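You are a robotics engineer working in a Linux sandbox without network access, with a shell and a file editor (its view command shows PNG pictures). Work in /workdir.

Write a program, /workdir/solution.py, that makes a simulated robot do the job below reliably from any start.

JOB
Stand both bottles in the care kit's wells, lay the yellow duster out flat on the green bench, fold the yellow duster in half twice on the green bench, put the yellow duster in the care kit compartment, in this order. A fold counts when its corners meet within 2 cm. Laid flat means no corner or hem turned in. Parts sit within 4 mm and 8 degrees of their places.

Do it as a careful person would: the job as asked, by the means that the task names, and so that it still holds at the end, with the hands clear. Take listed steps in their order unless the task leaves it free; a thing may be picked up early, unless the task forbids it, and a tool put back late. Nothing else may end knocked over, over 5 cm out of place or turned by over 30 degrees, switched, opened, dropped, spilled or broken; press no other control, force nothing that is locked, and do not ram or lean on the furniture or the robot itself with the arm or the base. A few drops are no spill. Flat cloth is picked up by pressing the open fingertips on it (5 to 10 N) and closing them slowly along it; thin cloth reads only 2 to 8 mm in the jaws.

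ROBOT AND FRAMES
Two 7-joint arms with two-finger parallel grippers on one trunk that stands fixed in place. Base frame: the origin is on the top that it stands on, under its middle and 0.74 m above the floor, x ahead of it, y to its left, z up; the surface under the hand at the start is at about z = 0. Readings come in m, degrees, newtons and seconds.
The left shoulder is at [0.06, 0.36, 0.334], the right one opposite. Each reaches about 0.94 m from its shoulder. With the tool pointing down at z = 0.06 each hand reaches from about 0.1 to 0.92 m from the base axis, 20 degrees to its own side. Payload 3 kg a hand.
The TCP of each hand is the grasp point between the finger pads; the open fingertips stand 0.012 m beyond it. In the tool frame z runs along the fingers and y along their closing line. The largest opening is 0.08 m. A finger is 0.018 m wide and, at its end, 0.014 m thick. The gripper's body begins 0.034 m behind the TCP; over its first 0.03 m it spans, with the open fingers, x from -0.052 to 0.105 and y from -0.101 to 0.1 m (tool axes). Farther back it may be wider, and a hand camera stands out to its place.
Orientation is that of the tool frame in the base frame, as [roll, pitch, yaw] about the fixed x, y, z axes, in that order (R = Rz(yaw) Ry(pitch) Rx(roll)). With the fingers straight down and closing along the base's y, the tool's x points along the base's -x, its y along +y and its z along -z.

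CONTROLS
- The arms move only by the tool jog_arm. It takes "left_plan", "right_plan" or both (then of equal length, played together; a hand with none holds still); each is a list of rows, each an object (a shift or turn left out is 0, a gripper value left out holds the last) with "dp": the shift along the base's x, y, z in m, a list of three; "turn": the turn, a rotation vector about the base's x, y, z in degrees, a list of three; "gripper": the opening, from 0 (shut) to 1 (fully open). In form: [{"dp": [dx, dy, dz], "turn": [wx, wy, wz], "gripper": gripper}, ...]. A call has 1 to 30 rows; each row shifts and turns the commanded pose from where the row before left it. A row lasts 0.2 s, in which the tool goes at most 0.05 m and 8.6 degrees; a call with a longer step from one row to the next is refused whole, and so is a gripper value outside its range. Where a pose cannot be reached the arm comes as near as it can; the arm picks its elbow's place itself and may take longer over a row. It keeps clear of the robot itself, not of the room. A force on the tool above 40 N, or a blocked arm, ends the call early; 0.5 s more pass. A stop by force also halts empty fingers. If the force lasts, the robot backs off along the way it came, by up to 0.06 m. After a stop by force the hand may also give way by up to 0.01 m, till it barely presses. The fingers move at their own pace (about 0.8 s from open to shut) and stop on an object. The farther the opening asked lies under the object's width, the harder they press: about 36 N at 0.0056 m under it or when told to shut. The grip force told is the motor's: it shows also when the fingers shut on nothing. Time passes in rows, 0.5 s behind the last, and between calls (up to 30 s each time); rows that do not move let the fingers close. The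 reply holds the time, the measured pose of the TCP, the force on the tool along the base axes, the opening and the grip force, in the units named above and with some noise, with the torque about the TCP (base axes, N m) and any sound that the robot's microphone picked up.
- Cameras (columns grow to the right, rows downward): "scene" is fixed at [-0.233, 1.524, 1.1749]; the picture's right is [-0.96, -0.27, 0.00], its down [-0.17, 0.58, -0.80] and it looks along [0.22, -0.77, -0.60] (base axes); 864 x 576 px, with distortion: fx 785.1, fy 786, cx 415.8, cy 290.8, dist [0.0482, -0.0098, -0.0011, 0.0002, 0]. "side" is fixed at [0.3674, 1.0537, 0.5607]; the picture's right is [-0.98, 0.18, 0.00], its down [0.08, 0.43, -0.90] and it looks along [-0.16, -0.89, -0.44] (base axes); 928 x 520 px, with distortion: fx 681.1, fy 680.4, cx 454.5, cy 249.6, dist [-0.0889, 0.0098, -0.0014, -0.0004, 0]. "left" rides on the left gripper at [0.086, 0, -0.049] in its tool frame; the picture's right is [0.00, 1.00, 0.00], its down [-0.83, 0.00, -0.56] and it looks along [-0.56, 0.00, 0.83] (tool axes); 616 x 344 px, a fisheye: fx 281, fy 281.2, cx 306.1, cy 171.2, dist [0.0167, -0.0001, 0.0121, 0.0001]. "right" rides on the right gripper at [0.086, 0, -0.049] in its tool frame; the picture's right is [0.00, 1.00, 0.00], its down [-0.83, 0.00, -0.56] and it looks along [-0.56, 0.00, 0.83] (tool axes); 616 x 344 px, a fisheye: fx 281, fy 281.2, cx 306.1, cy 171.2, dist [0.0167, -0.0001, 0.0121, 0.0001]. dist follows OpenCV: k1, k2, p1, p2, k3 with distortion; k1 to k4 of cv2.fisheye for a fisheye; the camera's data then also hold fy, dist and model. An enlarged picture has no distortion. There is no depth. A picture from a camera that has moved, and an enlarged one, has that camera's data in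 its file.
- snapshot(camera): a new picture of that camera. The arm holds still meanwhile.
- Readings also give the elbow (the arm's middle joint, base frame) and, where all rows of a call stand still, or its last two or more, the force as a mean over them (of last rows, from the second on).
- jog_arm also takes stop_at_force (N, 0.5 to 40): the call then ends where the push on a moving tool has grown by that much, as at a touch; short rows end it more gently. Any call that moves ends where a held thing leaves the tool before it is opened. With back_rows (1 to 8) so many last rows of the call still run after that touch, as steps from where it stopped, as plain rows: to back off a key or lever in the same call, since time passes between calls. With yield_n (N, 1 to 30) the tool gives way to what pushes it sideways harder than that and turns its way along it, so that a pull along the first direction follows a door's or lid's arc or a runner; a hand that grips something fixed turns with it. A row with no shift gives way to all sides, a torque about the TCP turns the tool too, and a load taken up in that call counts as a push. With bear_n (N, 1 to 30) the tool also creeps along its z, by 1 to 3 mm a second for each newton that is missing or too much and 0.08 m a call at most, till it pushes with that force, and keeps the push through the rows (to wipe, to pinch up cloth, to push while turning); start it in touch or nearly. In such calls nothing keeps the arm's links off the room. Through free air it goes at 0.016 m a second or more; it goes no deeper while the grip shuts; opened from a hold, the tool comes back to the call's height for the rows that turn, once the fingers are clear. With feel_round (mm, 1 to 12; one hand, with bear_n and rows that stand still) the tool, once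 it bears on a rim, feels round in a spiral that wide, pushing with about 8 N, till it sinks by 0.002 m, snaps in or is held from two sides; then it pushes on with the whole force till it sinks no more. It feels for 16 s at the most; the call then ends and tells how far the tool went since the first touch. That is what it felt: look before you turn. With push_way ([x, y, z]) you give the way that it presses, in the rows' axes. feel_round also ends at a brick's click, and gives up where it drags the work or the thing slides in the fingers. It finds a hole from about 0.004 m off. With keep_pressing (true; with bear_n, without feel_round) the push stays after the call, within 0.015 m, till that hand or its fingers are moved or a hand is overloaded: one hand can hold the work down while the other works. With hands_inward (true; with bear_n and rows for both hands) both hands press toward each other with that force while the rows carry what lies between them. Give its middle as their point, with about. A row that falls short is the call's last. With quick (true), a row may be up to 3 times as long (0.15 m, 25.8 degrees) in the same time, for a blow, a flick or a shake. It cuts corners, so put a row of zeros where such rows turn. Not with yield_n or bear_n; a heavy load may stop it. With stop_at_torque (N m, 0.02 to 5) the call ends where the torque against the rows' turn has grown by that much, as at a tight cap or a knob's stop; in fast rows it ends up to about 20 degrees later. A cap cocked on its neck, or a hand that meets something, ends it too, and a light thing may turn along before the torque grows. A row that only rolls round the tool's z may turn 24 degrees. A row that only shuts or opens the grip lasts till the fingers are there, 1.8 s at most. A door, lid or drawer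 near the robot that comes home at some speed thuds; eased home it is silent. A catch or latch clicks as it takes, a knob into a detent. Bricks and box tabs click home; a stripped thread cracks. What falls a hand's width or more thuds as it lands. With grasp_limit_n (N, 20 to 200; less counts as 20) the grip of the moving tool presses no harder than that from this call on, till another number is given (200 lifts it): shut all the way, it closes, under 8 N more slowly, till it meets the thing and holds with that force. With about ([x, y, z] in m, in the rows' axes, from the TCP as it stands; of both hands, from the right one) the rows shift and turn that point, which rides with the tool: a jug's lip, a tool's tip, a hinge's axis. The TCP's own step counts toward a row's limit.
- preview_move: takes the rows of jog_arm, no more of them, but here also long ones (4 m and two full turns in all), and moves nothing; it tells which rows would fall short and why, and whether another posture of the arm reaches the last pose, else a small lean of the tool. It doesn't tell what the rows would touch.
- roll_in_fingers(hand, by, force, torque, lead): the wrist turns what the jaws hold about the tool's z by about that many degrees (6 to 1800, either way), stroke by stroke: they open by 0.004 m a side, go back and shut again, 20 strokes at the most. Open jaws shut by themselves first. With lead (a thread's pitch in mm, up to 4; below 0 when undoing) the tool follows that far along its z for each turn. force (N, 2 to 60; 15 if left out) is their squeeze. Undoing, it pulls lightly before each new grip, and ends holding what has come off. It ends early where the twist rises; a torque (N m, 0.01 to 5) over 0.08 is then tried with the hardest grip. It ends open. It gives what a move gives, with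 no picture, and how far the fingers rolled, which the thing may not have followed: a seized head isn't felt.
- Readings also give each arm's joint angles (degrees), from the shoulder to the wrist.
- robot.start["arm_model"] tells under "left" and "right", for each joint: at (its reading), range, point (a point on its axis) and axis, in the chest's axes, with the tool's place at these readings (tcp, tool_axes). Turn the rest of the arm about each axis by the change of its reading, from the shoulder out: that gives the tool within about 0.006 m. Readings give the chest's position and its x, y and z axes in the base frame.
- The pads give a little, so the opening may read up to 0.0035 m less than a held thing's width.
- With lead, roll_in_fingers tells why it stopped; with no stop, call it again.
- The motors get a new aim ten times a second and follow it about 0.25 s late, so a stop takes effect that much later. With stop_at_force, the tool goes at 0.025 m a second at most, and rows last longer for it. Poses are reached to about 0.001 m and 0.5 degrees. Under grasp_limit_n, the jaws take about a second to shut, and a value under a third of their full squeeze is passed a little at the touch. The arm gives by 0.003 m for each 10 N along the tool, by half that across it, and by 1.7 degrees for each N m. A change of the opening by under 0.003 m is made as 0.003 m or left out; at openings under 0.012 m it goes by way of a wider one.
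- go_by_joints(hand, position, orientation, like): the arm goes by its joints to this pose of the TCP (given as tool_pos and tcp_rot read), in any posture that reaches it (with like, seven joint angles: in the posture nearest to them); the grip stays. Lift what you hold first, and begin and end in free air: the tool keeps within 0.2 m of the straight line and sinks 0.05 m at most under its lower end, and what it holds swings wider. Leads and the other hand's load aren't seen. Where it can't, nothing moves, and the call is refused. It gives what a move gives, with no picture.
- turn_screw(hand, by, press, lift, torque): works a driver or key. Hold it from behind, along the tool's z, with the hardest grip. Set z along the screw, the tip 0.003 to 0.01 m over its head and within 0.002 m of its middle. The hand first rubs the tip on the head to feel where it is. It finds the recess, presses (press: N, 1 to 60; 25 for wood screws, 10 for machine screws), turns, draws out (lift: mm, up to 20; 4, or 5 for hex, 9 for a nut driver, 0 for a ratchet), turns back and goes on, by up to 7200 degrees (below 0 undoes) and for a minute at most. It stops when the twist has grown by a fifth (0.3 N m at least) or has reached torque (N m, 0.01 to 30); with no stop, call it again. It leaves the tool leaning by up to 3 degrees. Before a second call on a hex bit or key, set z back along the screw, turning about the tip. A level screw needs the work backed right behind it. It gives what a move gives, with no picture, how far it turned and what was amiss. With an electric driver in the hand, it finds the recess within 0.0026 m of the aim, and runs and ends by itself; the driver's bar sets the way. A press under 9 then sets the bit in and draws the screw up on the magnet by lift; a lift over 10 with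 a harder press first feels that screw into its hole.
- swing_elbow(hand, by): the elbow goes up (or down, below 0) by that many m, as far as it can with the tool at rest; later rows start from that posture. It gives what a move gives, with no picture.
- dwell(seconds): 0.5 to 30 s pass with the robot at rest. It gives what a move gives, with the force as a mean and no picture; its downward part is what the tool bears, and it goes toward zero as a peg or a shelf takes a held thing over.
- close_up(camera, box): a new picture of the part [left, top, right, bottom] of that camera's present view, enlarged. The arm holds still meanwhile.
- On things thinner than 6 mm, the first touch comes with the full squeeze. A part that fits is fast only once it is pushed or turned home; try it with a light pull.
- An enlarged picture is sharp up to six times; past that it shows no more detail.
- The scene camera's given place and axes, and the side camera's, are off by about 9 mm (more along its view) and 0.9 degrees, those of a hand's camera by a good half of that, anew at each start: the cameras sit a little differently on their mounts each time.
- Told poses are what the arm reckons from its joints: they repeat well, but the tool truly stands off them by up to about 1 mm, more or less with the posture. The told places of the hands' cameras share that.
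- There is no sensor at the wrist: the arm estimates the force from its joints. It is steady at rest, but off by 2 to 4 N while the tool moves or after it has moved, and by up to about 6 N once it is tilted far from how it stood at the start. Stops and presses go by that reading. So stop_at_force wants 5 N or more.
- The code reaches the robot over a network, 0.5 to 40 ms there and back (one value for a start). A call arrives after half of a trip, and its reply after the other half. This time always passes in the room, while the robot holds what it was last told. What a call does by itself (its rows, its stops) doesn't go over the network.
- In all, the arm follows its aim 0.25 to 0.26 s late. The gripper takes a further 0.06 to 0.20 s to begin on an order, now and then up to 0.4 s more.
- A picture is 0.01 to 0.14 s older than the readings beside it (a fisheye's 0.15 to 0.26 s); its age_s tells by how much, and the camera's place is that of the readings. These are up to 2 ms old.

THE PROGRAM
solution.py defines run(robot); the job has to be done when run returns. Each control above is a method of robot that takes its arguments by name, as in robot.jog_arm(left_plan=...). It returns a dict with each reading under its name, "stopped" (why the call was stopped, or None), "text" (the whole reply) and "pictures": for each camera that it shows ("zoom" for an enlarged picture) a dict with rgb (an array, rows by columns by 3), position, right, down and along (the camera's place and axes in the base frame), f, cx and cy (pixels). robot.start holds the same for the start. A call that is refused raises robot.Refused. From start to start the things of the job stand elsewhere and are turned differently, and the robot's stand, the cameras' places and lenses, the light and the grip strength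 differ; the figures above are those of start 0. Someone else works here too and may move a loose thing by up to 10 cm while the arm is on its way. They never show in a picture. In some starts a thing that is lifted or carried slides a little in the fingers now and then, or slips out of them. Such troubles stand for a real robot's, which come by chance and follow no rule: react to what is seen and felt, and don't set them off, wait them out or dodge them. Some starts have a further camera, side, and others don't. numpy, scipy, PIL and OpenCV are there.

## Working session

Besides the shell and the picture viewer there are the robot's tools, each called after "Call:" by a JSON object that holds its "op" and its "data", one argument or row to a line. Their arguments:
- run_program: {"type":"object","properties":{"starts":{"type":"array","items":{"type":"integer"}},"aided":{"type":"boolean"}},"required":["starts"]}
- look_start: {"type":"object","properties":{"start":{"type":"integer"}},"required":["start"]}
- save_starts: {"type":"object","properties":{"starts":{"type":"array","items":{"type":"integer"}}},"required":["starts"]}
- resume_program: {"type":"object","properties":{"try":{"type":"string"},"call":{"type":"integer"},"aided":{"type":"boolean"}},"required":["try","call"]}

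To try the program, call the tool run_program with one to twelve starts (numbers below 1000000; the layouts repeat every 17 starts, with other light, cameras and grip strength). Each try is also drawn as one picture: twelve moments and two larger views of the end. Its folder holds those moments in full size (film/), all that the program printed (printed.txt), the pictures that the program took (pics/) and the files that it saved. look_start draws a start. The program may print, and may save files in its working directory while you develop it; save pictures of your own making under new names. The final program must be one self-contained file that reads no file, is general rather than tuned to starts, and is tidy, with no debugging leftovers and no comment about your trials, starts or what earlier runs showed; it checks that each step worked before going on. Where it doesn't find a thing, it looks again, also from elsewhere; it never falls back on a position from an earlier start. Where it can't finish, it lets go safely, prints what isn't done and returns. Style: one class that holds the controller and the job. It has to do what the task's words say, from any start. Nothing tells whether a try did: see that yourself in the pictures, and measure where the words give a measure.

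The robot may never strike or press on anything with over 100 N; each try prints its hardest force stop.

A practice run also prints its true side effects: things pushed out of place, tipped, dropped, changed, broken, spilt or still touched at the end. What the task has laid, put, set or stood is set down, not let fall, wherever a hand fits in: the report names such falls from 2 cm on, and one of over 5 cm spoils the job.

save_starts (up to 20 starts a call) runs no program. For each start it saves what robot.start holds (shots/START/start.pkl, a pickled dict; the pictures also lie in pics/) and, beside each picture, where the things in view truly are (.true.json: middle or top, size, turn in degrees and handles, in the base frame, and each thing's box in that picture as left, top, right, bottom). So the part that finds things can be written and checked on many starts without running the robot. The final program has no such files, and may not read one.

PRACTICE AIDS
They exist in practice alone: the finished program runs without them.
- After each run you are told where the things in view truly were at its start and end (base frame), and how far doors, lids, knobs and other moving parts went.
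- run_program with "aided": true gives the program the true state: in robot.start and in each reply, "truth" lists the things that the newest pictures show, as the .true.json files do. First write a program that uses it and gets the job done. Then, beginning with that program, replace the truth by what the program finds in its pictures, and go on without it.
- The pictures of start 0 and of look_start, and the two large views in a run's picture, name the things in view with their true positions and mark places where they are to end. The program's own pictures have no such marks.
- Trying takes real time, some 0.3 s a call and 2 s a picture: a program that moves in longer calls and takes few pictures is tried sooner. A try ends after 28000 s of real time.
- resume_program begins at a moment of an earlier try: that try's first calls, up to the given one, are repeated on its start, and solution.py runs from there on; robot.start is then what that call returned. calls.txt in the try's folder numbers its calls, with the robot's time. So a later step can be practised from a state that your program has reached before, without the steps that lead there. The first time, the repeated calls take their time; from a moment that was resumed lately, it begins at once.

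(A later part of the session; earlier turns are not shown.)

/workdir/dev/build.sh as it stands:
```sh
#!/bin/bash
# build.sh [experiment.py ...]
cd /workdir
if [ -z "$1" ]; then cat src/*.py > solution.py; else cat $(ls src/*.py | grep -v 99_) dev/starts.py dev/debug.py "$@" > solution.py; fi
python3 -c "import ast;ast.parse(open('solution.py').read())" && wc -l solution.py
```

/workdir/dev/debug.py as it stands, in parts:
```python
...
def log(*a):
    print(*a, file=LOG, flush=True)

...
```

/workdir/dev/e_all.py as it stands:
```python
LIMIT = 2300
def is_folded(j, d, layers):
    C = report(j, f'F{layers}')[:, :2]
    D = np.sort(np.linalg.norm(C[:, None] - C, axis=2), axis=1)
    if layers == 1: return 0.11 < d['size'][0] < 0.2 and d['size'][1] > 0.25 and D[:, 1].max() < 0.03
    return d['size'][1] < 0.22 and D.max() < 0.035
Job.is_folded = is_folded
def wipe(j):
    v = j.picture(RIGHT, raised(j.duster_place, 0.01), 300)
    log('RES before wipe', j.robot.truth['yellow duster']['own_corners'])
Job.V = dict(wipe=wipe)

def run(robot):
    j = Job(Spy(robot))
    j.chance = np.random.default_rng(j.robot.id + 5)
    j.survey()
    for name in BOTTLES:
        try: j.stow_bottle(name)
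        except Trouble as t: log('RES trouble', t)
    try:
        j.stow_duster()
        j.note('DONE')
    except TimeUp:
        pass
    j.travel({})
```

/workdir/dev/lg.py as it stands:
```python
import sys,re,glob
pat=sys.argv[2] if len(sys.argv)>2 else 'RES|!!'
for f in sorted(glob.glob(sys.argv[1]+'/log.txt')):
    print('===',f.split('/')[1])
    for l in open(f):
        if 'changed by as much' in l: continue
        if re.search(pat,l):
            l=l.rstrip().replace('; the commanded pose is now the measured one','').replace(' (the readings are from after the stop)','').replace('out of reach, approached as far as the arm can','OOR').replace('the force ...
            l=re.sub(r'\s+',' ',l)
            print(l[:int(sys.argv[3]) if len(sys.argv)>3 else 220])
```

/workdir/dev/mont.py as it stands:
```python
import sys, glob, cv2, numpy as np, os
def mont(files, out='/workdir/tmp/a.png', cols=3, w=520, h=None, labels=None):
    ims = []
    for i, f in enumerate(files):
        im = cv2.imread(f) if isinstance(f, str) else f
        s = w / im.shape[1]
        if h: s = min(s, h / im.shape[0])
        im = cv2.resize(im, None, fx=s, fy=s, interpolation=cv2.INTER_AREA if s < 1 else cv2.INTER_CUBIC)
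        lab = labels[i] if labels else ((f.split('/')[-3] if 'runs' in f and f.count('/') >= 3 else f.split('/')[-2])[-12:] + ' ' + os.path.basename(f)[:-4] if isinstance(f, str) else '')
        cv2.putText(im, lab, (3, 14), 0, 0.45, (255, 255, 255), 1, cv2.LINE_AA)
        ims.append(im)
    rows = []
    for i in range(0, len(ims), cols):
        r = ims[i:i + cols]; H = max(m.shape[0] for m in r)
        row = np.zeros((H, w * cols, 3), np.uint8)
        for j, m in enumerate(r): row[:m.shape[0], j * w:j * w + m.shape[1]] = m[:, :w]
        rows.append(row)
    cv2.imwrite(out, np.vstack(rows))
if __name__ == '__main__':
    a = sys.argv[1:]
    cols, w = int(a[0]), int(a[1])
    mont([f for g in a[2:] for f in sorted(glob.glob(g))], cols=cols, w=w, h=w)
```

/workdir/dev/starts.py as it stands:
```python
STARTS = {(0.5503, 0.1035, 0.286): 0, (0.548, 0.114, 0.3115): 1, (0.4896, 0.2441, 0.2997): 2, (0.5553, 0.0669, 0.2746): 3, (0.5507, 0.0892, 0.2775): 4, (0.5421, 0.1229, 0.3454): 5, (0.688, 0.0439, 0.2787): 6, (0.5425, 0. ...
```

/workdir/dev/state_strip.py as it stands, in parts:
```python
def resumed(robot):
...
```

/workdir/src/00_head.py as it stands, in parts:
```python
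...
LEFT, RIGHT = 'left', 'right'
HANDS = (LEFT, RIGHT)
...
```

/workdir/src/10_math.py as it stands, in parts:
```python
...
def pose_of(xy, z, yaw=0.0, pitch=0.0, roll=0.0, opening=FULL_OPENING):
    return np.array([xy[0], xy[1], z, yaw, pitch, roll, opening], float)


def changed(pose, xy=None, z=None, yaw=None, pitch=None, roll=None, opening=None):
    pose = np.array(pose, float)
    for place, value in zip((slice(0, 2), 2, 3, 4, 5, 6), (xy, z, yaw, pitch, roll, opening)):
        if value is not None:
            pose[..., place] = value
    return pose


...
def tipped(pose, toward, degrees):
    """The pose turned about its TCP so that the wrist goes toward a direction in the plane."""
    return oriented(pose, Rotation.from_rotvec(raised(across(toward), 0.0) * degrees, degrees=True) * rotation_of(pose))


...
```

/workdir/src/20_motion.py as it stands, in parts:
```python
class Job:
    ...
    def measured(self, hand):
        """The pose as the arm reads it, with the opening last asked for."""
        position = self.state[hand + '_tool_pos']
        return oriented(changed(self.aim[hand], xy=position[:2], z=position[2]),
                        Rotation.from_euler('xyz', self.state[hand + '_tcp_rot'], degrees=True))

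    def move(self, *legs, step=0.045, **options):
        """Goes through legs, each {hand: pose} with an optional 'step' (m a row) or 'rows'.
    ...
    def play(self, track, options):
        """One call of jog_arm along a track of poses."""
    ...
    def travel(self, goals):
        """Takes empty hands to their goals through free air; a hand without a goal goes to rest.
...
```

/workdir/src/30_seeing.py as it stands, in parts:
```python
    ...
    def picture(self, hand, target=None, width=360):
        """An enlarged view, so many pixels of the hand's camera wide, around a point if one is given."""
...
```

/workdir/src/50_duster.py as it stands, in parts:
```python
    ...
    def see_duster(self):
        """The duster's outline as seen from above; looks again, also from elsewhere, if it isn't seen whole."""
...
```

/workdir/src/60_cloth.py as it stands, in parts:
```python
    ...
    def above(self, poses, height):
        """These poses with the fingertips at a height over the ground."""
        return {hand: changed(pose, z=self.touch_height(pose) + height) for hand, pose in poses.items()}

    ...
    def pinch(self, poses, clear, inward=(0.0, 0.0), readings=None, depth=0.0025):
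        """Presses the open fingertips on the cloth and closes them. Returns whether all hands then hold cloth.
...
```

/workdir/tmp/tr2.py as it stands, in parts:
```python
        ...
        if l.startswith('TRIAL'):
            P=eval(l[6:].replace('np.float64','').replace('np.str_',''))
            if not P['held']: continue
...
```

```bash
cd /workdir; cat > tmp/chain.py <<'E'
import numpy as np, cv2
def sim(rows, h0=0.02, L=0.135, tau=(0.1,0.05), damp=1.0, n=9, mu=0.6, kb=0.0):
    dt=0.001; l=L/n
    T=np.arange(0,0.2*len(rows)+1.0,dt)
    P=np.vstack([[0,0],np.cumsum(rows,axis=0)])/1000+[0,L+h0]
    a=np.column_stack([np.interp(T-0.05,0.2*np.arange(len(P)),P[:,k]) for k in (0,1)])
    for t in tau:
        for i in range(1,len(a)): a[i]=a[i-1]+(a[i]-a[i-1])*dt/t
    x=a[0]-np.outer(np.arange(n+1),[0,l]); v=np.zeros_like(x); first=None; frames=[]
    w=np.ones(n+1); w[0]=0
    for i,t in enumerate(T):
        v[:,1]-=9.81*dt; v*=1-damp*dt
        p=x+v*dt; p[0]=a[i]
        for _ in range(12):
            for par in (0,1):
                k=np.arange(par,n,2); d=p[k+1]-p[k]; r=np.linalg.norm(d,axis=1,keepdims=True); c=d*(1-l/r)/(w[k]+w[k+1])[:,None]
                p[k]+=c*w[k,None]; p[k+1]-=c*w[k+1,None]
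            b=0.0002*(p[:-2]+p[2:]-2*p[1:-1]); p[1:-1]+=b; p[2:]-=b/2; p[1:-2]-=b[1:]/2
            pen=np.maximum(-p[:,1],0); p[:,1]+=pen; dx=p[:,0]-x[:,0]; p[:,0]-=np.clip(dx,-mu*pen,mu*pen)
        v=(p-x)/dt; x=p
        if first is None and x[:,1].min()<1e-5:
            d=x[-2]-x[-1]; first=(round(t,2),round(np.degrees(np.arctan2(d[0],d[1]))),round(v[-1,0],2))
        if i%40==0: frames.append(x.copy())
    return first,frames
V={'slow':[(12,-9)]*3+[(15,-11)]*6+[(18,-10)]*5,
'dash':[(50,-5),(45,-20),(40,-30),(35,-35),(30,-35),(20,-20)],
'qdash':[(120,-30),(70,-70),(30,-45)],
'swing':[(-50,0),(0,0),(45,-22),(35,-35),(30,-40),(30,-30),(20,-18)],
'qswing':[(-90,0),(0,0),(90,-50),(60,-60),(20,-35)],
'qswing2':[(-130,0),(0,0),(110,-70),(50,-60),(10,-15)],
'qswing3':[(-70,0),(-70,0),(110,-70),(50,-55),(10,-20)],
'qswing4':[(-130,0),(110,-50),(70,-70),(10,-25)],
'qswing5':[(-130,0),(0,-30),(100,-70),(50,-35),(10,-10)]}
if __name__=='__main__':
    ims=[]
    for k,r in V.items():
        out=[]
        for tau,damp in (((0.1,0.05),1),((0.05,0.03),1),((0.15,0.05),3)):
            f,fr=sim(np.array(r,float),tau=tau,damp=damp); out.append(f)
            im=np.full((200,520,3),255,np.uint8)
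            for q,x in enumerate(fr): cv2.polylines(im,[np.int32(x*[1000,-1000]+[260,190])],False,(255-5*q,0,5*q) if q<len(fr)-1 else (0,160,0),1 if q<len(fr)-1 else 2,cv2.LINE_AA)
            cv2.putText(im,k,(5,20),0,0.6,(0,0,0)); ims.append(im)
        print(k,out)
    cv2.imwrite('tmp/a.png',np.vstack([np.hstack(ims[i:i+3]) for i in range(0,len(ims),3)]))
E
python3 tmp/chain.py | sed 's/np.float64//g'
```

```text
slow [((0.64), -2, (0.0)), ((0.57), -1, (0.0)), ((0.69), 0, (0.01))]
dash [((0.53), -2, (0.33)), ((0.48), -9, (0.4)), ((0.57), 5, (0.18))]
qdash [((0.38), 39, (0.5)), ((0.36), 54, (0.64)), ((0.4), 33, (0.27))]
swing [((0.78), 18, (0.26)), ((0.73), 26, (0.46)), ((0.81), 14, (0.12))]
qswing [((0.75), 51, (0.66)), ((0.72), 67, (0.97)), ((0.76), 39, (0.2))]
qswing2 [((0.76), 84, (0.88)), ((0.72), 90, (1.12)), ((0.76), 52, (0.36))]
qswing3 [((0.78), 78, (0.54)), ((0.76), 100, (0.84)), ((0.76), 50, (0.3))]
qswing4 [((0.64), 72, (0.45)), ((0.64), 124, (0.57)), ((0.62), 47, (0.32))]
qswing5 [((0.69), 58, (0.49)), ((0.65), 31, (0.07)), ((0.6), 20, (-0.18))]
```

View /workdir/tmp/a.png

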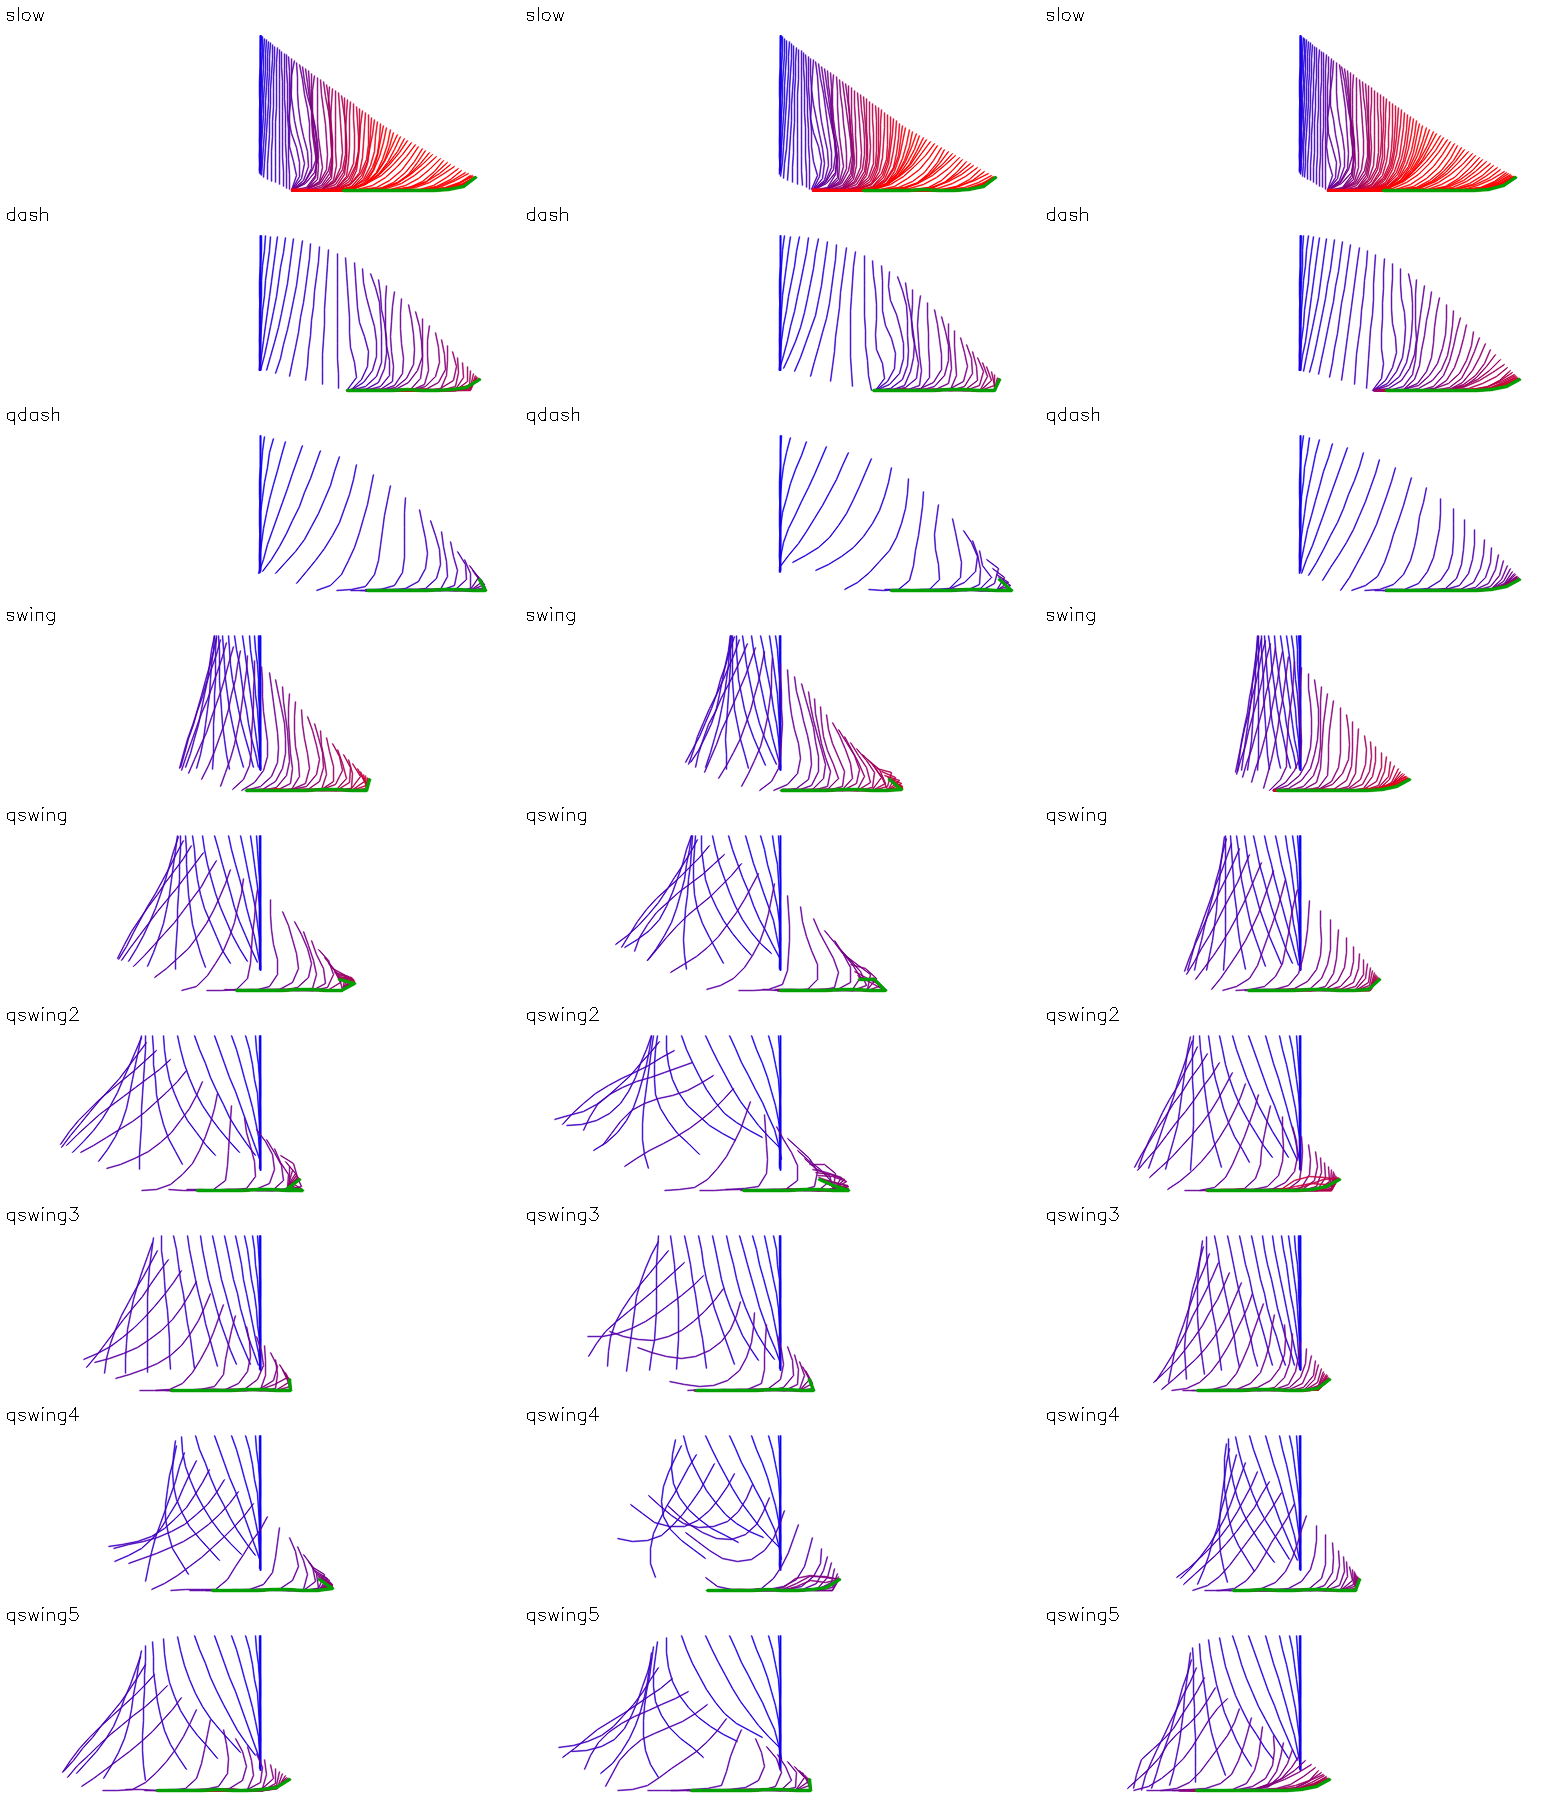

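```bash
cd /workdir; for r in 030 042 044; do echo "== $r"; sed -n '/^def run(robot)/,$p' runs/${r}_start13/solution.py | tail -32 | cut -c1-230;  python3 dev/lg.py "runs/${r}_*" 'RES|!!' 200; done; cat dev/e_study_f2.py | head -50
```

```text
== 030
def run(robot):
    j = resumed(robot); j.peeking = False
    V = [dict(p0=-20, p1=-20, b=0.005, st=0.0), dict(p0=-28, p1=-20, b=0.005, st=0.0), dict(p0=-20, p1=-20, b=0.007, st=0.003)][(variant() - 30) % 3]
    log('RES variant', V)
    d = j.see_duster()
    inset, w = 0.022, 0.078
    f = d['frame']; x = f[:, 0].mean(); y0, y1 = np.sort(f[:, 1])[:2].mean(), np.sort(f[:, 1])[2:].mean(); L = d['size'][1]
    x -= V['b']
    poses = {LEFT: pose_of((x, y1 - 0.016), 0.014, -90, V['p0'], 0, w), RIGHT: pose_of((x, y0 + inset), 0.014, 90, V['p0'], 0, w)}
    j.hover(j.above(poses, 0.05))
    j.pinch(poses, 0.016)
    j.move({h: j.aim[h] for h in HANDS}, {'rows': 3})
    side(j, 'pinched')
    Lh = (L - w) / 2 + 0.016
    F = np.array([1.0, 0])
    def at(dx, z, tip=27, pitch=V['p1'], st=V['st']):
        return {h: tipped(changed(p, xy=p[:2] + [dx, SIDE[h] * st / 2], z=z, opening=0.0, pitch=pitch), F, tip) for h, p in poses.items()}
    j.move(at(0, 0.04, 0, V['p0'], 0), at(-0.01, 0.09, 10, st=0), at(-0.04, Lh + 0.02), step=0.012)
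    side(j, 'hang')
    j.move(at(-0.07, Lh + 0.015), at(-0.06, Lh), at(-0.03, Lh - 0.018), at(0.01, Lh - 0.05), at(0.07, 0.045), at(0.095, 0.038), step=0.025)
    side(j, 'laid')
    ends = {h: j.aim[h] for h in HANDS}
    j.move({h: changed(p, opening=0.024) for h, p in ends.items()}, {'rows': 2},
           {**{h: changed(p, xy=p[:2] + F * 0.045, z=p[2], opening=0.024) for h, p in ends.items()}, 'step': 0.01})
    side(j, 'opened')
    j.move({h: tipped(changed(j.aim[h], z=0.12), F, -20) for h in HANDS})
    j.duster_place = np.array([x + 0.04, (y0 + y1) / 2])
    j.see_duster()
    report(j, 'F2')
=== 030_start13
RES variant {'p0': -20, 'p1': -20, 'b': 0.005, 'st': 0.0}
RES pinch 0 {'left': (0.0039, 44.5, ([ 0.394, 0.099, -90. , -20. , 0.078])), 'right': (0.0062, 32.4, ([ 0.394, -0.027, 90. , -20. , 0.078]))}
RES side pinched [[124, -21, 1], [-122, -13, 1], [-121, -15, 5], [123, -19, 3]] 246 [ 0.395 -0.027 0.017] [0.0039, 0.0062] [([36., 2., -9.]), ([15., 83., 6.])] 56
RES side hang [[-3, -19, 20], [-20, -10, 20], [-27, -18, 29], [8, -11, 23]] 36 [ 0.354 -0.027 0.16 ] [0.0039, 0.0055] [([92., 13., 42.]), ([ 2., 44., 50.])] 86
RES side laid [[-118, -21, 1], [-124, -15, 2], [-120, -21, 6], [-98, -23, 1]] 27 [ 0.489 -0.027 0.039] [0.0039, 0.0055] [([45., -4., 41.]), ([-2., 43., 51.])] 109
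RES side opened [[-162, -21, 1], [-168, -14, 2], [-164, -19, 6], [-143, -23, 1]] 27 [ 0.534 -0.027 0.038] [0.0237, 0.0237] [([43., -5., 46.]), ([-2., 40., 56.])] 119
RES RESULT F2 d01 d23 d12 d30 d02 d13 [ 9. 22. 8. 19. 6. 27.] [0.164 0.165] 0.94
RES note 1 F2 0 0.282 0.27 call 24 rt 128
== 042
def run(robot):
    j = resumed(robot); j.peeking = False
    V = [dict(w=0.074, o=0.0075, i=0.025, step=0.047, tip=27), dict(w=0.074, o=0.0075, i=0.025, step=0.024, tip=27), dict(w=0.076, o=0.007, i=0.023, step=0.047, tip=12)][(variant() - 41) % 3]
    log('RES variant', V)
    d = j.see_duster()
    inset, w = V['i'], V['w']
    f = d['frame']; x = f[:, 0].mean(); y0, y1 = np.sort(f[:, 1])[:2].mean(), np.sort(f[:, 1])[2:].mean(); L = d['size'][1]
    poses = {LEFT: pose_of((x, y1 - 0.016), 0.014, -90, -18, 0, w), RIGHT: pose_of((x, y0 + inset), 0.014, 90, -18, 0, w)}
    j.hover(j.above(poses, 0.05))
    pressed = j.press(poses, 0.016, 0.003)
    j.move({h: changed(p, opening=V['o']) for h, p in pressed.items()}, {'rows': 4})
    side(j, 'pinched')
    Lh = (L - w) / 2 + 0.016
    F = np.array([1.0, 0])
    def at(dx, z, tip=V['tip']):
        return {h: tipped(changed(p, xy=p[:2] + [dx, 0], z=z, opening=V['o']), F, tip) for h, p in poses.items()}
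    j.move(at(0, 0.04, 5), at(-0.005, 0.09, 15), at(-0.03, Lh + 0.02, 27), {**at(-0.15, Lh + 0.02, 27), 'step': 0.02}, at(-0.15, Lh + 0.012, 27), step=0.012)
    side(j, 'hang')
    j.move(at(-0.015, Lh - 0.018), at(0.02, Lh - 0.045), at(0.065, 0.048, 27), {**at(0.078, 0.038, 27), 'step': 0.01}, step=V['step'])
    side(j, 'laid')
    ends = {h: j.aim[h] for h in HANDS}
    j.move({h: changed(p, opening=0.024) for h, p in ends.items()}, {'rows': 2},
           {**{h: changed(p, xy=p[:2] + F * 0.045, z=p[2], opening=0.024) for h, p in ends.items()}, 'step': 0.01})
    side(j, 'opened')
    j.move({h: tipped(changed(j.aim[h], z=0.12), F, -10) for h in HANDS})
    j.duster_place = np.array([x + 0.04, (y0 + y1) / 2])
    j.see_duster()
    report(j, 'F2')
=== 042_start13
RES variant {'w': 0.074, 'o': 0.0075, 'i': 0.025, 'step': 0.024, 'tip': 27}
RES side pinched [[130, -17, 1], [-124, -15, 1], [-125, -16, 5], [125, -19, 3]] 255 [ 0.4 -0.023 0.017] [0.0062, 0.0074] [([33., -0., -7.]), ([17., 70., 4.])] 42
RES side hang [[-2, -19, 7], [-22, -16, 11], [-27, -20, 17], [9, -21, 17]] 36 [ 0.249 -0.023 0.152] [0.0078, 0.0074] [([118., 15., 35.]), ([10., 52., 44.])] 72
RES side laid [[-126, -24, 1], [-126, -22, 3], [-127, -22, 7], [-108, -30, 1]] 21 [ 0.477 -0.022 0.037] [0.0078, 0.0074] [([43., -1., 41.]), ([-1., 40., 50.])] 94
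RES side opened [[-171, -24, 1], [-171, -21, 3], [-172, -22, 6], [-153, -30, 1]] 21 [ 0.522 -0.023 0.037] [0.0237, 0.0244] [([41., -3., 46.]), ([-2., 38., 54.])] 107
RES RESULT F2 d01 d23 d12 d30 d02 d13 [ 4. 21. 3. 19. 5. 20.] [0.162 0.165] 0.95
RES note 1 F2 0 0.28 0.27 call 23 rt 115
== 044
        j.hover(j.above({RIGHT: p}, 0.05))
        p = j.press({RIGHT: p}, 0.025, 0.001)[RIGHT]
        q = changed(p, xy=C - f * (0.105 + 0.025 + length / 2), yaw=p[3] + turn)
        j.move({RIGHT: q}, step=0.02)
        log('RES slid', j.state['right_wrist_force'], j.state['stopped'])
        j.move({RIGHT: changed(q, z=0.1)})
        j.duster_place = q[:2]; d = j.see_duster(); report(j, 'slid'); log('RES off', d['middle'] - q[:2])
        edge, ahead, length = front(d, f)
    w, o = V['w'], V['o']
    p = pose_of(edge - ahead * (0.008 + w / 2), 0.014, bearing(ahead) + 90, opening=w); turn = wrapped(angle - bearing(ahead))
    j.hover(j.above({RIGHT: p}, 0.05))
    p = j.press({RIGHT: p}, 0.025, 0.003)[RIGHT]; j.pinch_width[RIGHT] = w
    j.move({RIGHT: changed(p, opening=o)}, {'rows': 4}, {RIGHT: changed(p, z=0.028, opening=o)})
    p = j.aim[RIGHT]
    if not V['slide']:
        c = p[:2] - 0.04 * ahead
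        j.move(*({RIGHT: changed(p, xy=c + turned(p[:2] - c, turn * s) + [0, -0.08 * s], yaw=p[3] + turn * s)} for s in (0.25, 0.5, 0.75, 1)), step=0.015)
    q = changed(p, yaw=p[3] + turn)
    at = lambda s, z: {RIGHT: changed(q, xy=C + f * s, z=z)}
    j.move(at(-0.15, 0.028), at(-0.13, V['up']), step=0.02)
    watch(j, 'entry', C - f * 0.15, -80)
    j.move(at(-0.06, V['up']), step=0.012)
    watch(j, 'rim', C - f * 0.12, -80)
    j.move(at(0.0, 0.045), at(0.03, 0.034), step=0.012)
    side(j, 'in')
    pressed = j.press({RIGHT: j.aim[RIGHT]}, 0.015, 0.002)[RIGHT]
    j.move(*({RIGHT: changed(pressed, xy=pressed[:2] + f * 0.044 * s / 2, opening=o + 0.038 * s)} for s in (1 / 3, 2 / 3, 1)), {'rows': 2})
    side(j, 'open')
    j.move({RIGHT: changed(j.aim[RIGHT], z=0.12)})
    v = j.look_at(RIGHT, raised(C, 0.01), 0.4, 0, 260)
    j.duster = dict(d, view=v, middle=C)
    report(j, 'PUT')
=== 044_start13
RES variant {'slide': False, 'w': 0.05, 'o': 0.008, 'up': 0.052}
RES preview 2.6 {'stopped': None, 'text': 'right hand would fall short: row 2, 3 (row 2: the arm would meet the other arm; short by 0.675 m and 0.0 degrees; another posture of the arm reaches the last
RES preview 0.1 {'stopped': None, 'text': 'every row is in reach', 'every row is in reach': '', 'truth': [{'name': 'wooden care kit', 'centre': [0.304, -0.544, 0.015], 'size': [0.27, 0.21, 0.03], 'yaw
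RES RESULT F2 d01 d23 d12 d30 d02 d13 [ 3. 27. 8. 31. 9. 33.] [0.164 0.169] 0.93
RES note 1 F2 0 0.288 0.27 call 15 rt 119

def variant():
    import os, re
    return int(re.search(r'(\d+)_start', os.getcwd()).group(1)) if re.search(r'(\d+)_start', os.getcwd()) else 0

def side(j, tag, save=True, hand=RIGHT):
    j.peeks = getattr(j, 'peeks', 0) + 1
    j.move({h: j.aim[h] for h in HANDS}, {'rows': 1})
    p = j.measured(hand); q = p[:3].copy(); q[2] = q[2] / 2 if q[2] > 0.05 else 0.01
    v = j.picture(hand, q, 330)
    if save: cv2.imwrite(f'g{j.peeks:03d}_{tag}.jpg', v['rgb'][..., ::-1])
    C = np.array(j.robot.truth['yellow duster']['own_corners'])
    D = np.linalg.norm(C[:, None] - C, axis=2).max()
    log('RES side', tag, np.round((C - [p[0], p[1], 0]) * 1000).astype(int).tolist(), round(D * 1000), p[:3], [j.state[h + '_opening'] for h in HANDS], [np.round(j.state[h + '_joint angles'])[[2, 4, 5]] for h in HANDS], round(time.time() - j.robot.t0))

def run(robot):
    j = resumed(robot); j.peeking = False
    V = [dict(w=0.074, o=0.0075, i=0.025, step=0.047, tip=27), dict(w=0.074, o=0.0075, i=0.025, step=0.024, tip=27), dict(w=0.076, o=0.007, i=0.023, step=0.047, tip=12)][(variant() - 41) % 3]
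    log('RES variant', V)
    d = j.see_duster()
    inset, w = V['i'], V['w']
    f = d['frame']; x = f[:, 0].mean(); y0, y1 = np.sort(f[:, 1])[:2].mean(), np.sort(f[:, 1])[2:].mean(); L = d['size'][1]
    poses = {LEFT: pose_of((x, y1 - 0.016), 0.014, -90, -18, 0, w), RIGHT: pose_of((x, y0 + inset), 0.014, 90, -18, 0, w)}
    j.hover(j.above(poses, 0.05))
    pressed = j.press(poses, 0.016, 0.003)
    j.move({h: changed(p, opening=V['o']) for h, p in pressed.items()}, {'rows': 4})
    side(j, 'pinched')
    Lh = (L - w) / 2 + 0.016
    F = np.array([1.0, 0])
    def at(dx, z, tip=V['tip']):
        return {h: tipped(changed(p, xy=p[:2] + [dx, 0], z=z, opening=V['o']), F, tip) for h, p in poses.items()}
    j.move(at(0, 0.04, 5), at(-0.005, 0.09, 15), at(-0.03, Lh + 0.02, 27), {**at(-0.15, Lh + 0.02, 27), 'step': 0.02}, at(-0.15, Lh + 0.012, 27), step=0.012)
    side(j, 'hang')
    j.move(at(-0.015, Lh - 0.018), at(0.02, Lh - 0.045), at(0.065, 0.048, 27), {**at(0.078, 0.038, 27), 'step': 0.01}, step=V['step'])
    side(j, 'laid')
    ends = {h: j.aim[h] for h in HANDS}
    j.move({h: changed(p, opening=0.024) for h, p in ends.items()}, {'rows': 2},
           {**{h: changed(p, xy=p[:2] + F * 0.045, z=p[2], opening=0.024) for h, p in ends.items()}, 'step': 0.01})
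    side(j, 'opened')
    j.move({h: tipped(changed(j.aim[h], z=0.12), F, -10) for h in HANDS})
    j.duster_place = np.array([x + 0.04, (y0 + y1) / 2])
    j.see_duster()
    report(j, 'F2')
```

```bash
cd /workdir; cat > dev/e_tmp.py <<'E'
def side(j, tag, save=True, hand=RIGHT, width=300, back=0.0):
    j.peeks = getattr(j, 'peeks', 0) + 1
    j.move({h: j.aim[h] for h in HANDS})
    p = j.measured(hand); q = p[:3].copy(); q[2] = 0.025; q[0] -= back; q[1] -= 0.015
    v = j.picture(hand, q, width)
    if save: cv2.imwrite(f'g{j.peeks:03d}_{tag}.jpg', v['rgb'][..., ::-1])
    C = np.array(j.robot.truth['yellow duster']['own_corners'])
    D = np.linalg.norm(C[:, None] - C, axis=2).max()
    log('RES side', tag, np.round((C - [p[0], p[1], 0]) * 1000).astype(int).tolist(), round(D * 1000), p[:3], [j.state[h + '_opening'] for h in HANDS], round(time.time() - j.robot.t0))

def run(robot):
    j = resumed(robot); j.peeking = False
    d = j.see_duster()
    inset, w = 0.025, 0.074
    f = d['frame']; x = f[:, 0].mean(); y0, y1 = np.sort(f[:, 1])[:2].mean(), np.sort(f[:, 1])[2:].mean(); L = d['size'][1]
    log('RES strip', d['size'], j.robot.truth['yellow duster'])
    poses = {LEFT: pose_of((x, y1 - 0.016), 0.014, -90, -18, 0, w), RIGHT: pose_of((x, y0 + inset), 0.014, 90, -18, 0, w)}
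    j.travel(j.above(poses, 0.05))
    j.pinch(poses, 0.016, depth=0.003)
    side(j, 'pinched', False)
    Lh = (L - w) / 2 + 0.016
    F = np.array([1.0, 0])
    def at(dx, z, tip=20):
        return {h: tipped(changed(p, xy=p[:2] + [dx, 0], z=z, opening=0.0), F, tip) for h, p in poses.items()}
    j.move(at(0, 0.04, 5), at(-0.005, 0.09, 15), at(-0.02, Lh + 0.025), step=0.012)
    V = {'qswing': [(-90,0),(0,0),(90,-50),(60,-50),(20,-10)],
         'qswing2': [(-130,0),(0,0),(110,-70),(60,-35),(20,-5)],
         'qswing3': [(-70,0),(-70,0),(110,-70),(60,-35),(20,-5)],
         'qdash': [(120,-30),(70,-60),(30,-20)],
         'qswing4': [(-110,0),(110,-50),(70,-55),(10,-5)],
         'slow': [(20, -8)] * 5 + [(20, -14)] * 5}
    for name, rows in V.items():
        P = np.vstack([[0, 0], np.cumsum(rows, axis=0)]) / 1000
        P += [0.06 - P[-1, 0], Lh + 0.022]
        j.move(at(*P[0]), {'rows': 3}, step=0.025)
        side(j, name + '_hang', name == 'qswing', width=200)
        ok = j.play([at(*p) for p in P], dict(quick=True))
        log('RES play', ok, j.state['stopped'], j.state['clock'])
        j.move(at(0.08, 0.04), step=0.012)
        side(j, name, back=0.08)
        j.move(at(0.04, 0.1), at(-0.02, Lh + 0.025), step=0.025)
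E
dev/build.sh dev/state_strip.py dev/e_all.py dev/e_tmp.py
```

```text
1820 solution.py
```

Call:
{"op": "resume_program", "data": {
  "try": "022_start13",
  "call": 202,
  "aided": true
}}

```text
start 13: the program ran to its end; ended at 454 s after 68 calls; force stops 5, the hardest at 40 N; side effects: ck cloth is still touched; picture: runs/067_start13/film.png
truly, at the start (base frame, m): wooden care kit middle [0.302, -0.543, 0.015], turned -167.0 degrees; white polish bottle middle [0.425, -0.246, 0.057], turned 151.0 degrees; yellow oil bottle middle [0.258, -0.317, 0.049], turned -66.0 degrees; yellow duster middle [0.426, 0.201, 0.023], its own corners [[0.376, 0.192, 0.001], [0.466, 0.11, 0.001], [0.397, 0.157, 0.022], [0.382, 0.324, 0.001]], 18% lying open; green bench top [0.338, -0.09, 0.0], turned 90.0 degrees; care kit compartment top [0.333, -0.536, 0.005], turned -167.0 degrees; hand brush middle [0.67, -0.11, 0.039], turned -86.0 degrees; small enamel tin middle [0.675, 0.3, 0.036], turned -120.0 degrees; wood stain tin middle [0.66, 0.41, 0.059], turned -80.0 degrees
truly, at the end (base frame, m): wooden care kit middle [0.304, -0.544, 0.015], turned -167.0 degrees; white polish bottle middle [0.217, -0.612, 0.062], turned 151.0 degrees; yellow oil bottle middle [0.196, -0.52, 0.054], turned -76.0 degrees; yellow duster middle [0.37, 0.031, 0.103], its own corners [[0.354, -0.049, 0.032], [0.351, -0.038, 0.029], [0.347, -0.041, 0.033], [0.386, -0.032, 0.035]], 7% lying open; green bench top [0.338, -0.09, 0.0], turned 90.0 degrees; care kit compartment top [0.335, -0.537, 0.005], turned -167.0 degrees; hand brush middle [0.67, -0.11, 0.039], turned -86.0 degrees; small enamel tin middle [0.675, 0.3, 0.036], turned -120.0 degrees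; wood stain tin middle [0.66, 0.41, 0.059], turned -80.0 degrees
```

```bash
cd /workdir; python3 dev/lg.py 'runs/067_*' 'RES|!!' 260
```

```text
=== 067_start13
RES strip [0.163 0.324] {'name': 'yellow duster', 'centre': [0.4, 0.032, 0.002], 'corners': [[0.241, 0.113, 0.011], [0.241, -0.042, 0.005], [0.556, -0.043, 0.001], [0.557, 0.111, 0.014]], 'top_z': 0.014, 'own_corners': [[0.56, -0.038, 0.001], [0.242, -0.039, 0
 !! row 2 (left hand): the arm was blocked (arm near the other arm) [] q=[-16.4, 18.8, 49.7, 155.6, 21.8, 3.2, -80.9] [42.4, 17.2, 5.5, 143.5, 60.5, 11.9, -101.1]
 !! row 1 (left hand): the arm was blocked (arm near the other arm) [] q=[-11.5, 22.0, 44.9, 154.7, 17.2, 0.1, -77.2] [41.3, 20.2, 7.6, 141.6, 62.4, 10.4, -102.5]
RES pinch 0 {'left': (0.0041, 9.9, ([ 0.399, 0.099, -90. , -18. , 0.074])), 'right': (0.0051, 11.5, ([ 0.399, -0.024, 90. , -18. , 0.074]))}
RES side pinched [[128, -18, 1], [-123, -17, 1], [-124, -18, 5], [124, -20, 3]] 252 [ 0.399 -0.024 0.017] [0.0041, 0.0051] 128
RES side qswing_hang [[9, -23, 25], [-19, -15, 23], [-24, -18, 28], [11, -20, 30]] 35 [ 0.378 -0.024 0.163] [0.0041, 0.0048] 167
RES play True None 408.0
RES side qswing [[-104, -27, 1], [-111, -21, 1], [-118, -21, 2], [-59, 4, 1]] 64 [ 0.479 -0.024 0.04 ] [0.0041, 0.0051] 200
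RES side qswing2_hang [[4, -24, 26], [-16, -15, 23], [-21, -19, 28], [15, -12, 32]] 37 [ 0.399 -0.024 0.163] [0.0041, 0.0051] 229
RES play True None 415.8
RES side qswing2 [[-109, -24, 1], [-110, -17, 3], [-115, -22, 6], [-59, 13, 1]] 66 [ 0.479 -0.024 0.04 ] [0.0041, 0.0051] 260
RES side qswing3_hang [[-1, -24, 25], [-13, -14, 24], [-20, -18, 29], [16, -11, 33]] 37 [ 0.409 -0.024 0.163] [0.0041, 0.0051] 291
RES play True None 425.1
RES side qswing3 [[-113, -26, 1], [-122, -16, 2], [-121, -19, 4], [-94, -20, 1]] 28 [ 0.479 -0.024 0.04 ] [0.0044, 0.0051] 323
RES side qdash_hang [[-3, -24, 26], [-15, -14, 24], [-19, -18, 29], [11, -13, 30]] 30 [ 0.239 -0.025 0.163] [0.0044, 0.0051] 351
RES play True None 433.9
RES side qdash [[-113, -25, 1], [-116, -17, 3], [-118, -20, 6], [-61, 0, 1]] 61 [ 0.479 -0.024 0.04 ] [0.0044, 0.0051] 388
RES side qswing4_hang [[-10, -25, 27], [-13, -15, 24], [-22, -18, 29], [15, -12, 38]] 39 [ 0.379 -0.024 0.163] [0.0044, 0.0051] 424
RES play True None 441.9
RES side qswing4 [[-113, -27, 1], [-118, -17, 2], [-118, -20, 4], [-88, -5, 1]] 33 [ 0.479 -0.024 0.04 ] [0.0044, 0.0051] 452
RES side slow_hang [[-10, -25, 26], [-14, -15, 24], [-20, -18, 28], [7, -7, 31]] 29 [ 0.26 -0.024 0.163] [0.0044, 0.0051] 490
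RES play True None 450.8
RES side slow [[-112, -26, 1], [-117, -16, 2], [-118, -19, 3], [-92, -1, 1]] 32 [ 0.48 -0.024 0.04 ] [0.0044, 0.0051] 524
```

```bash
cd /workdir; python3 dev/mont.py 4 470 'runs/067_start13/g*.jpg'
```

```text
(no output)
```

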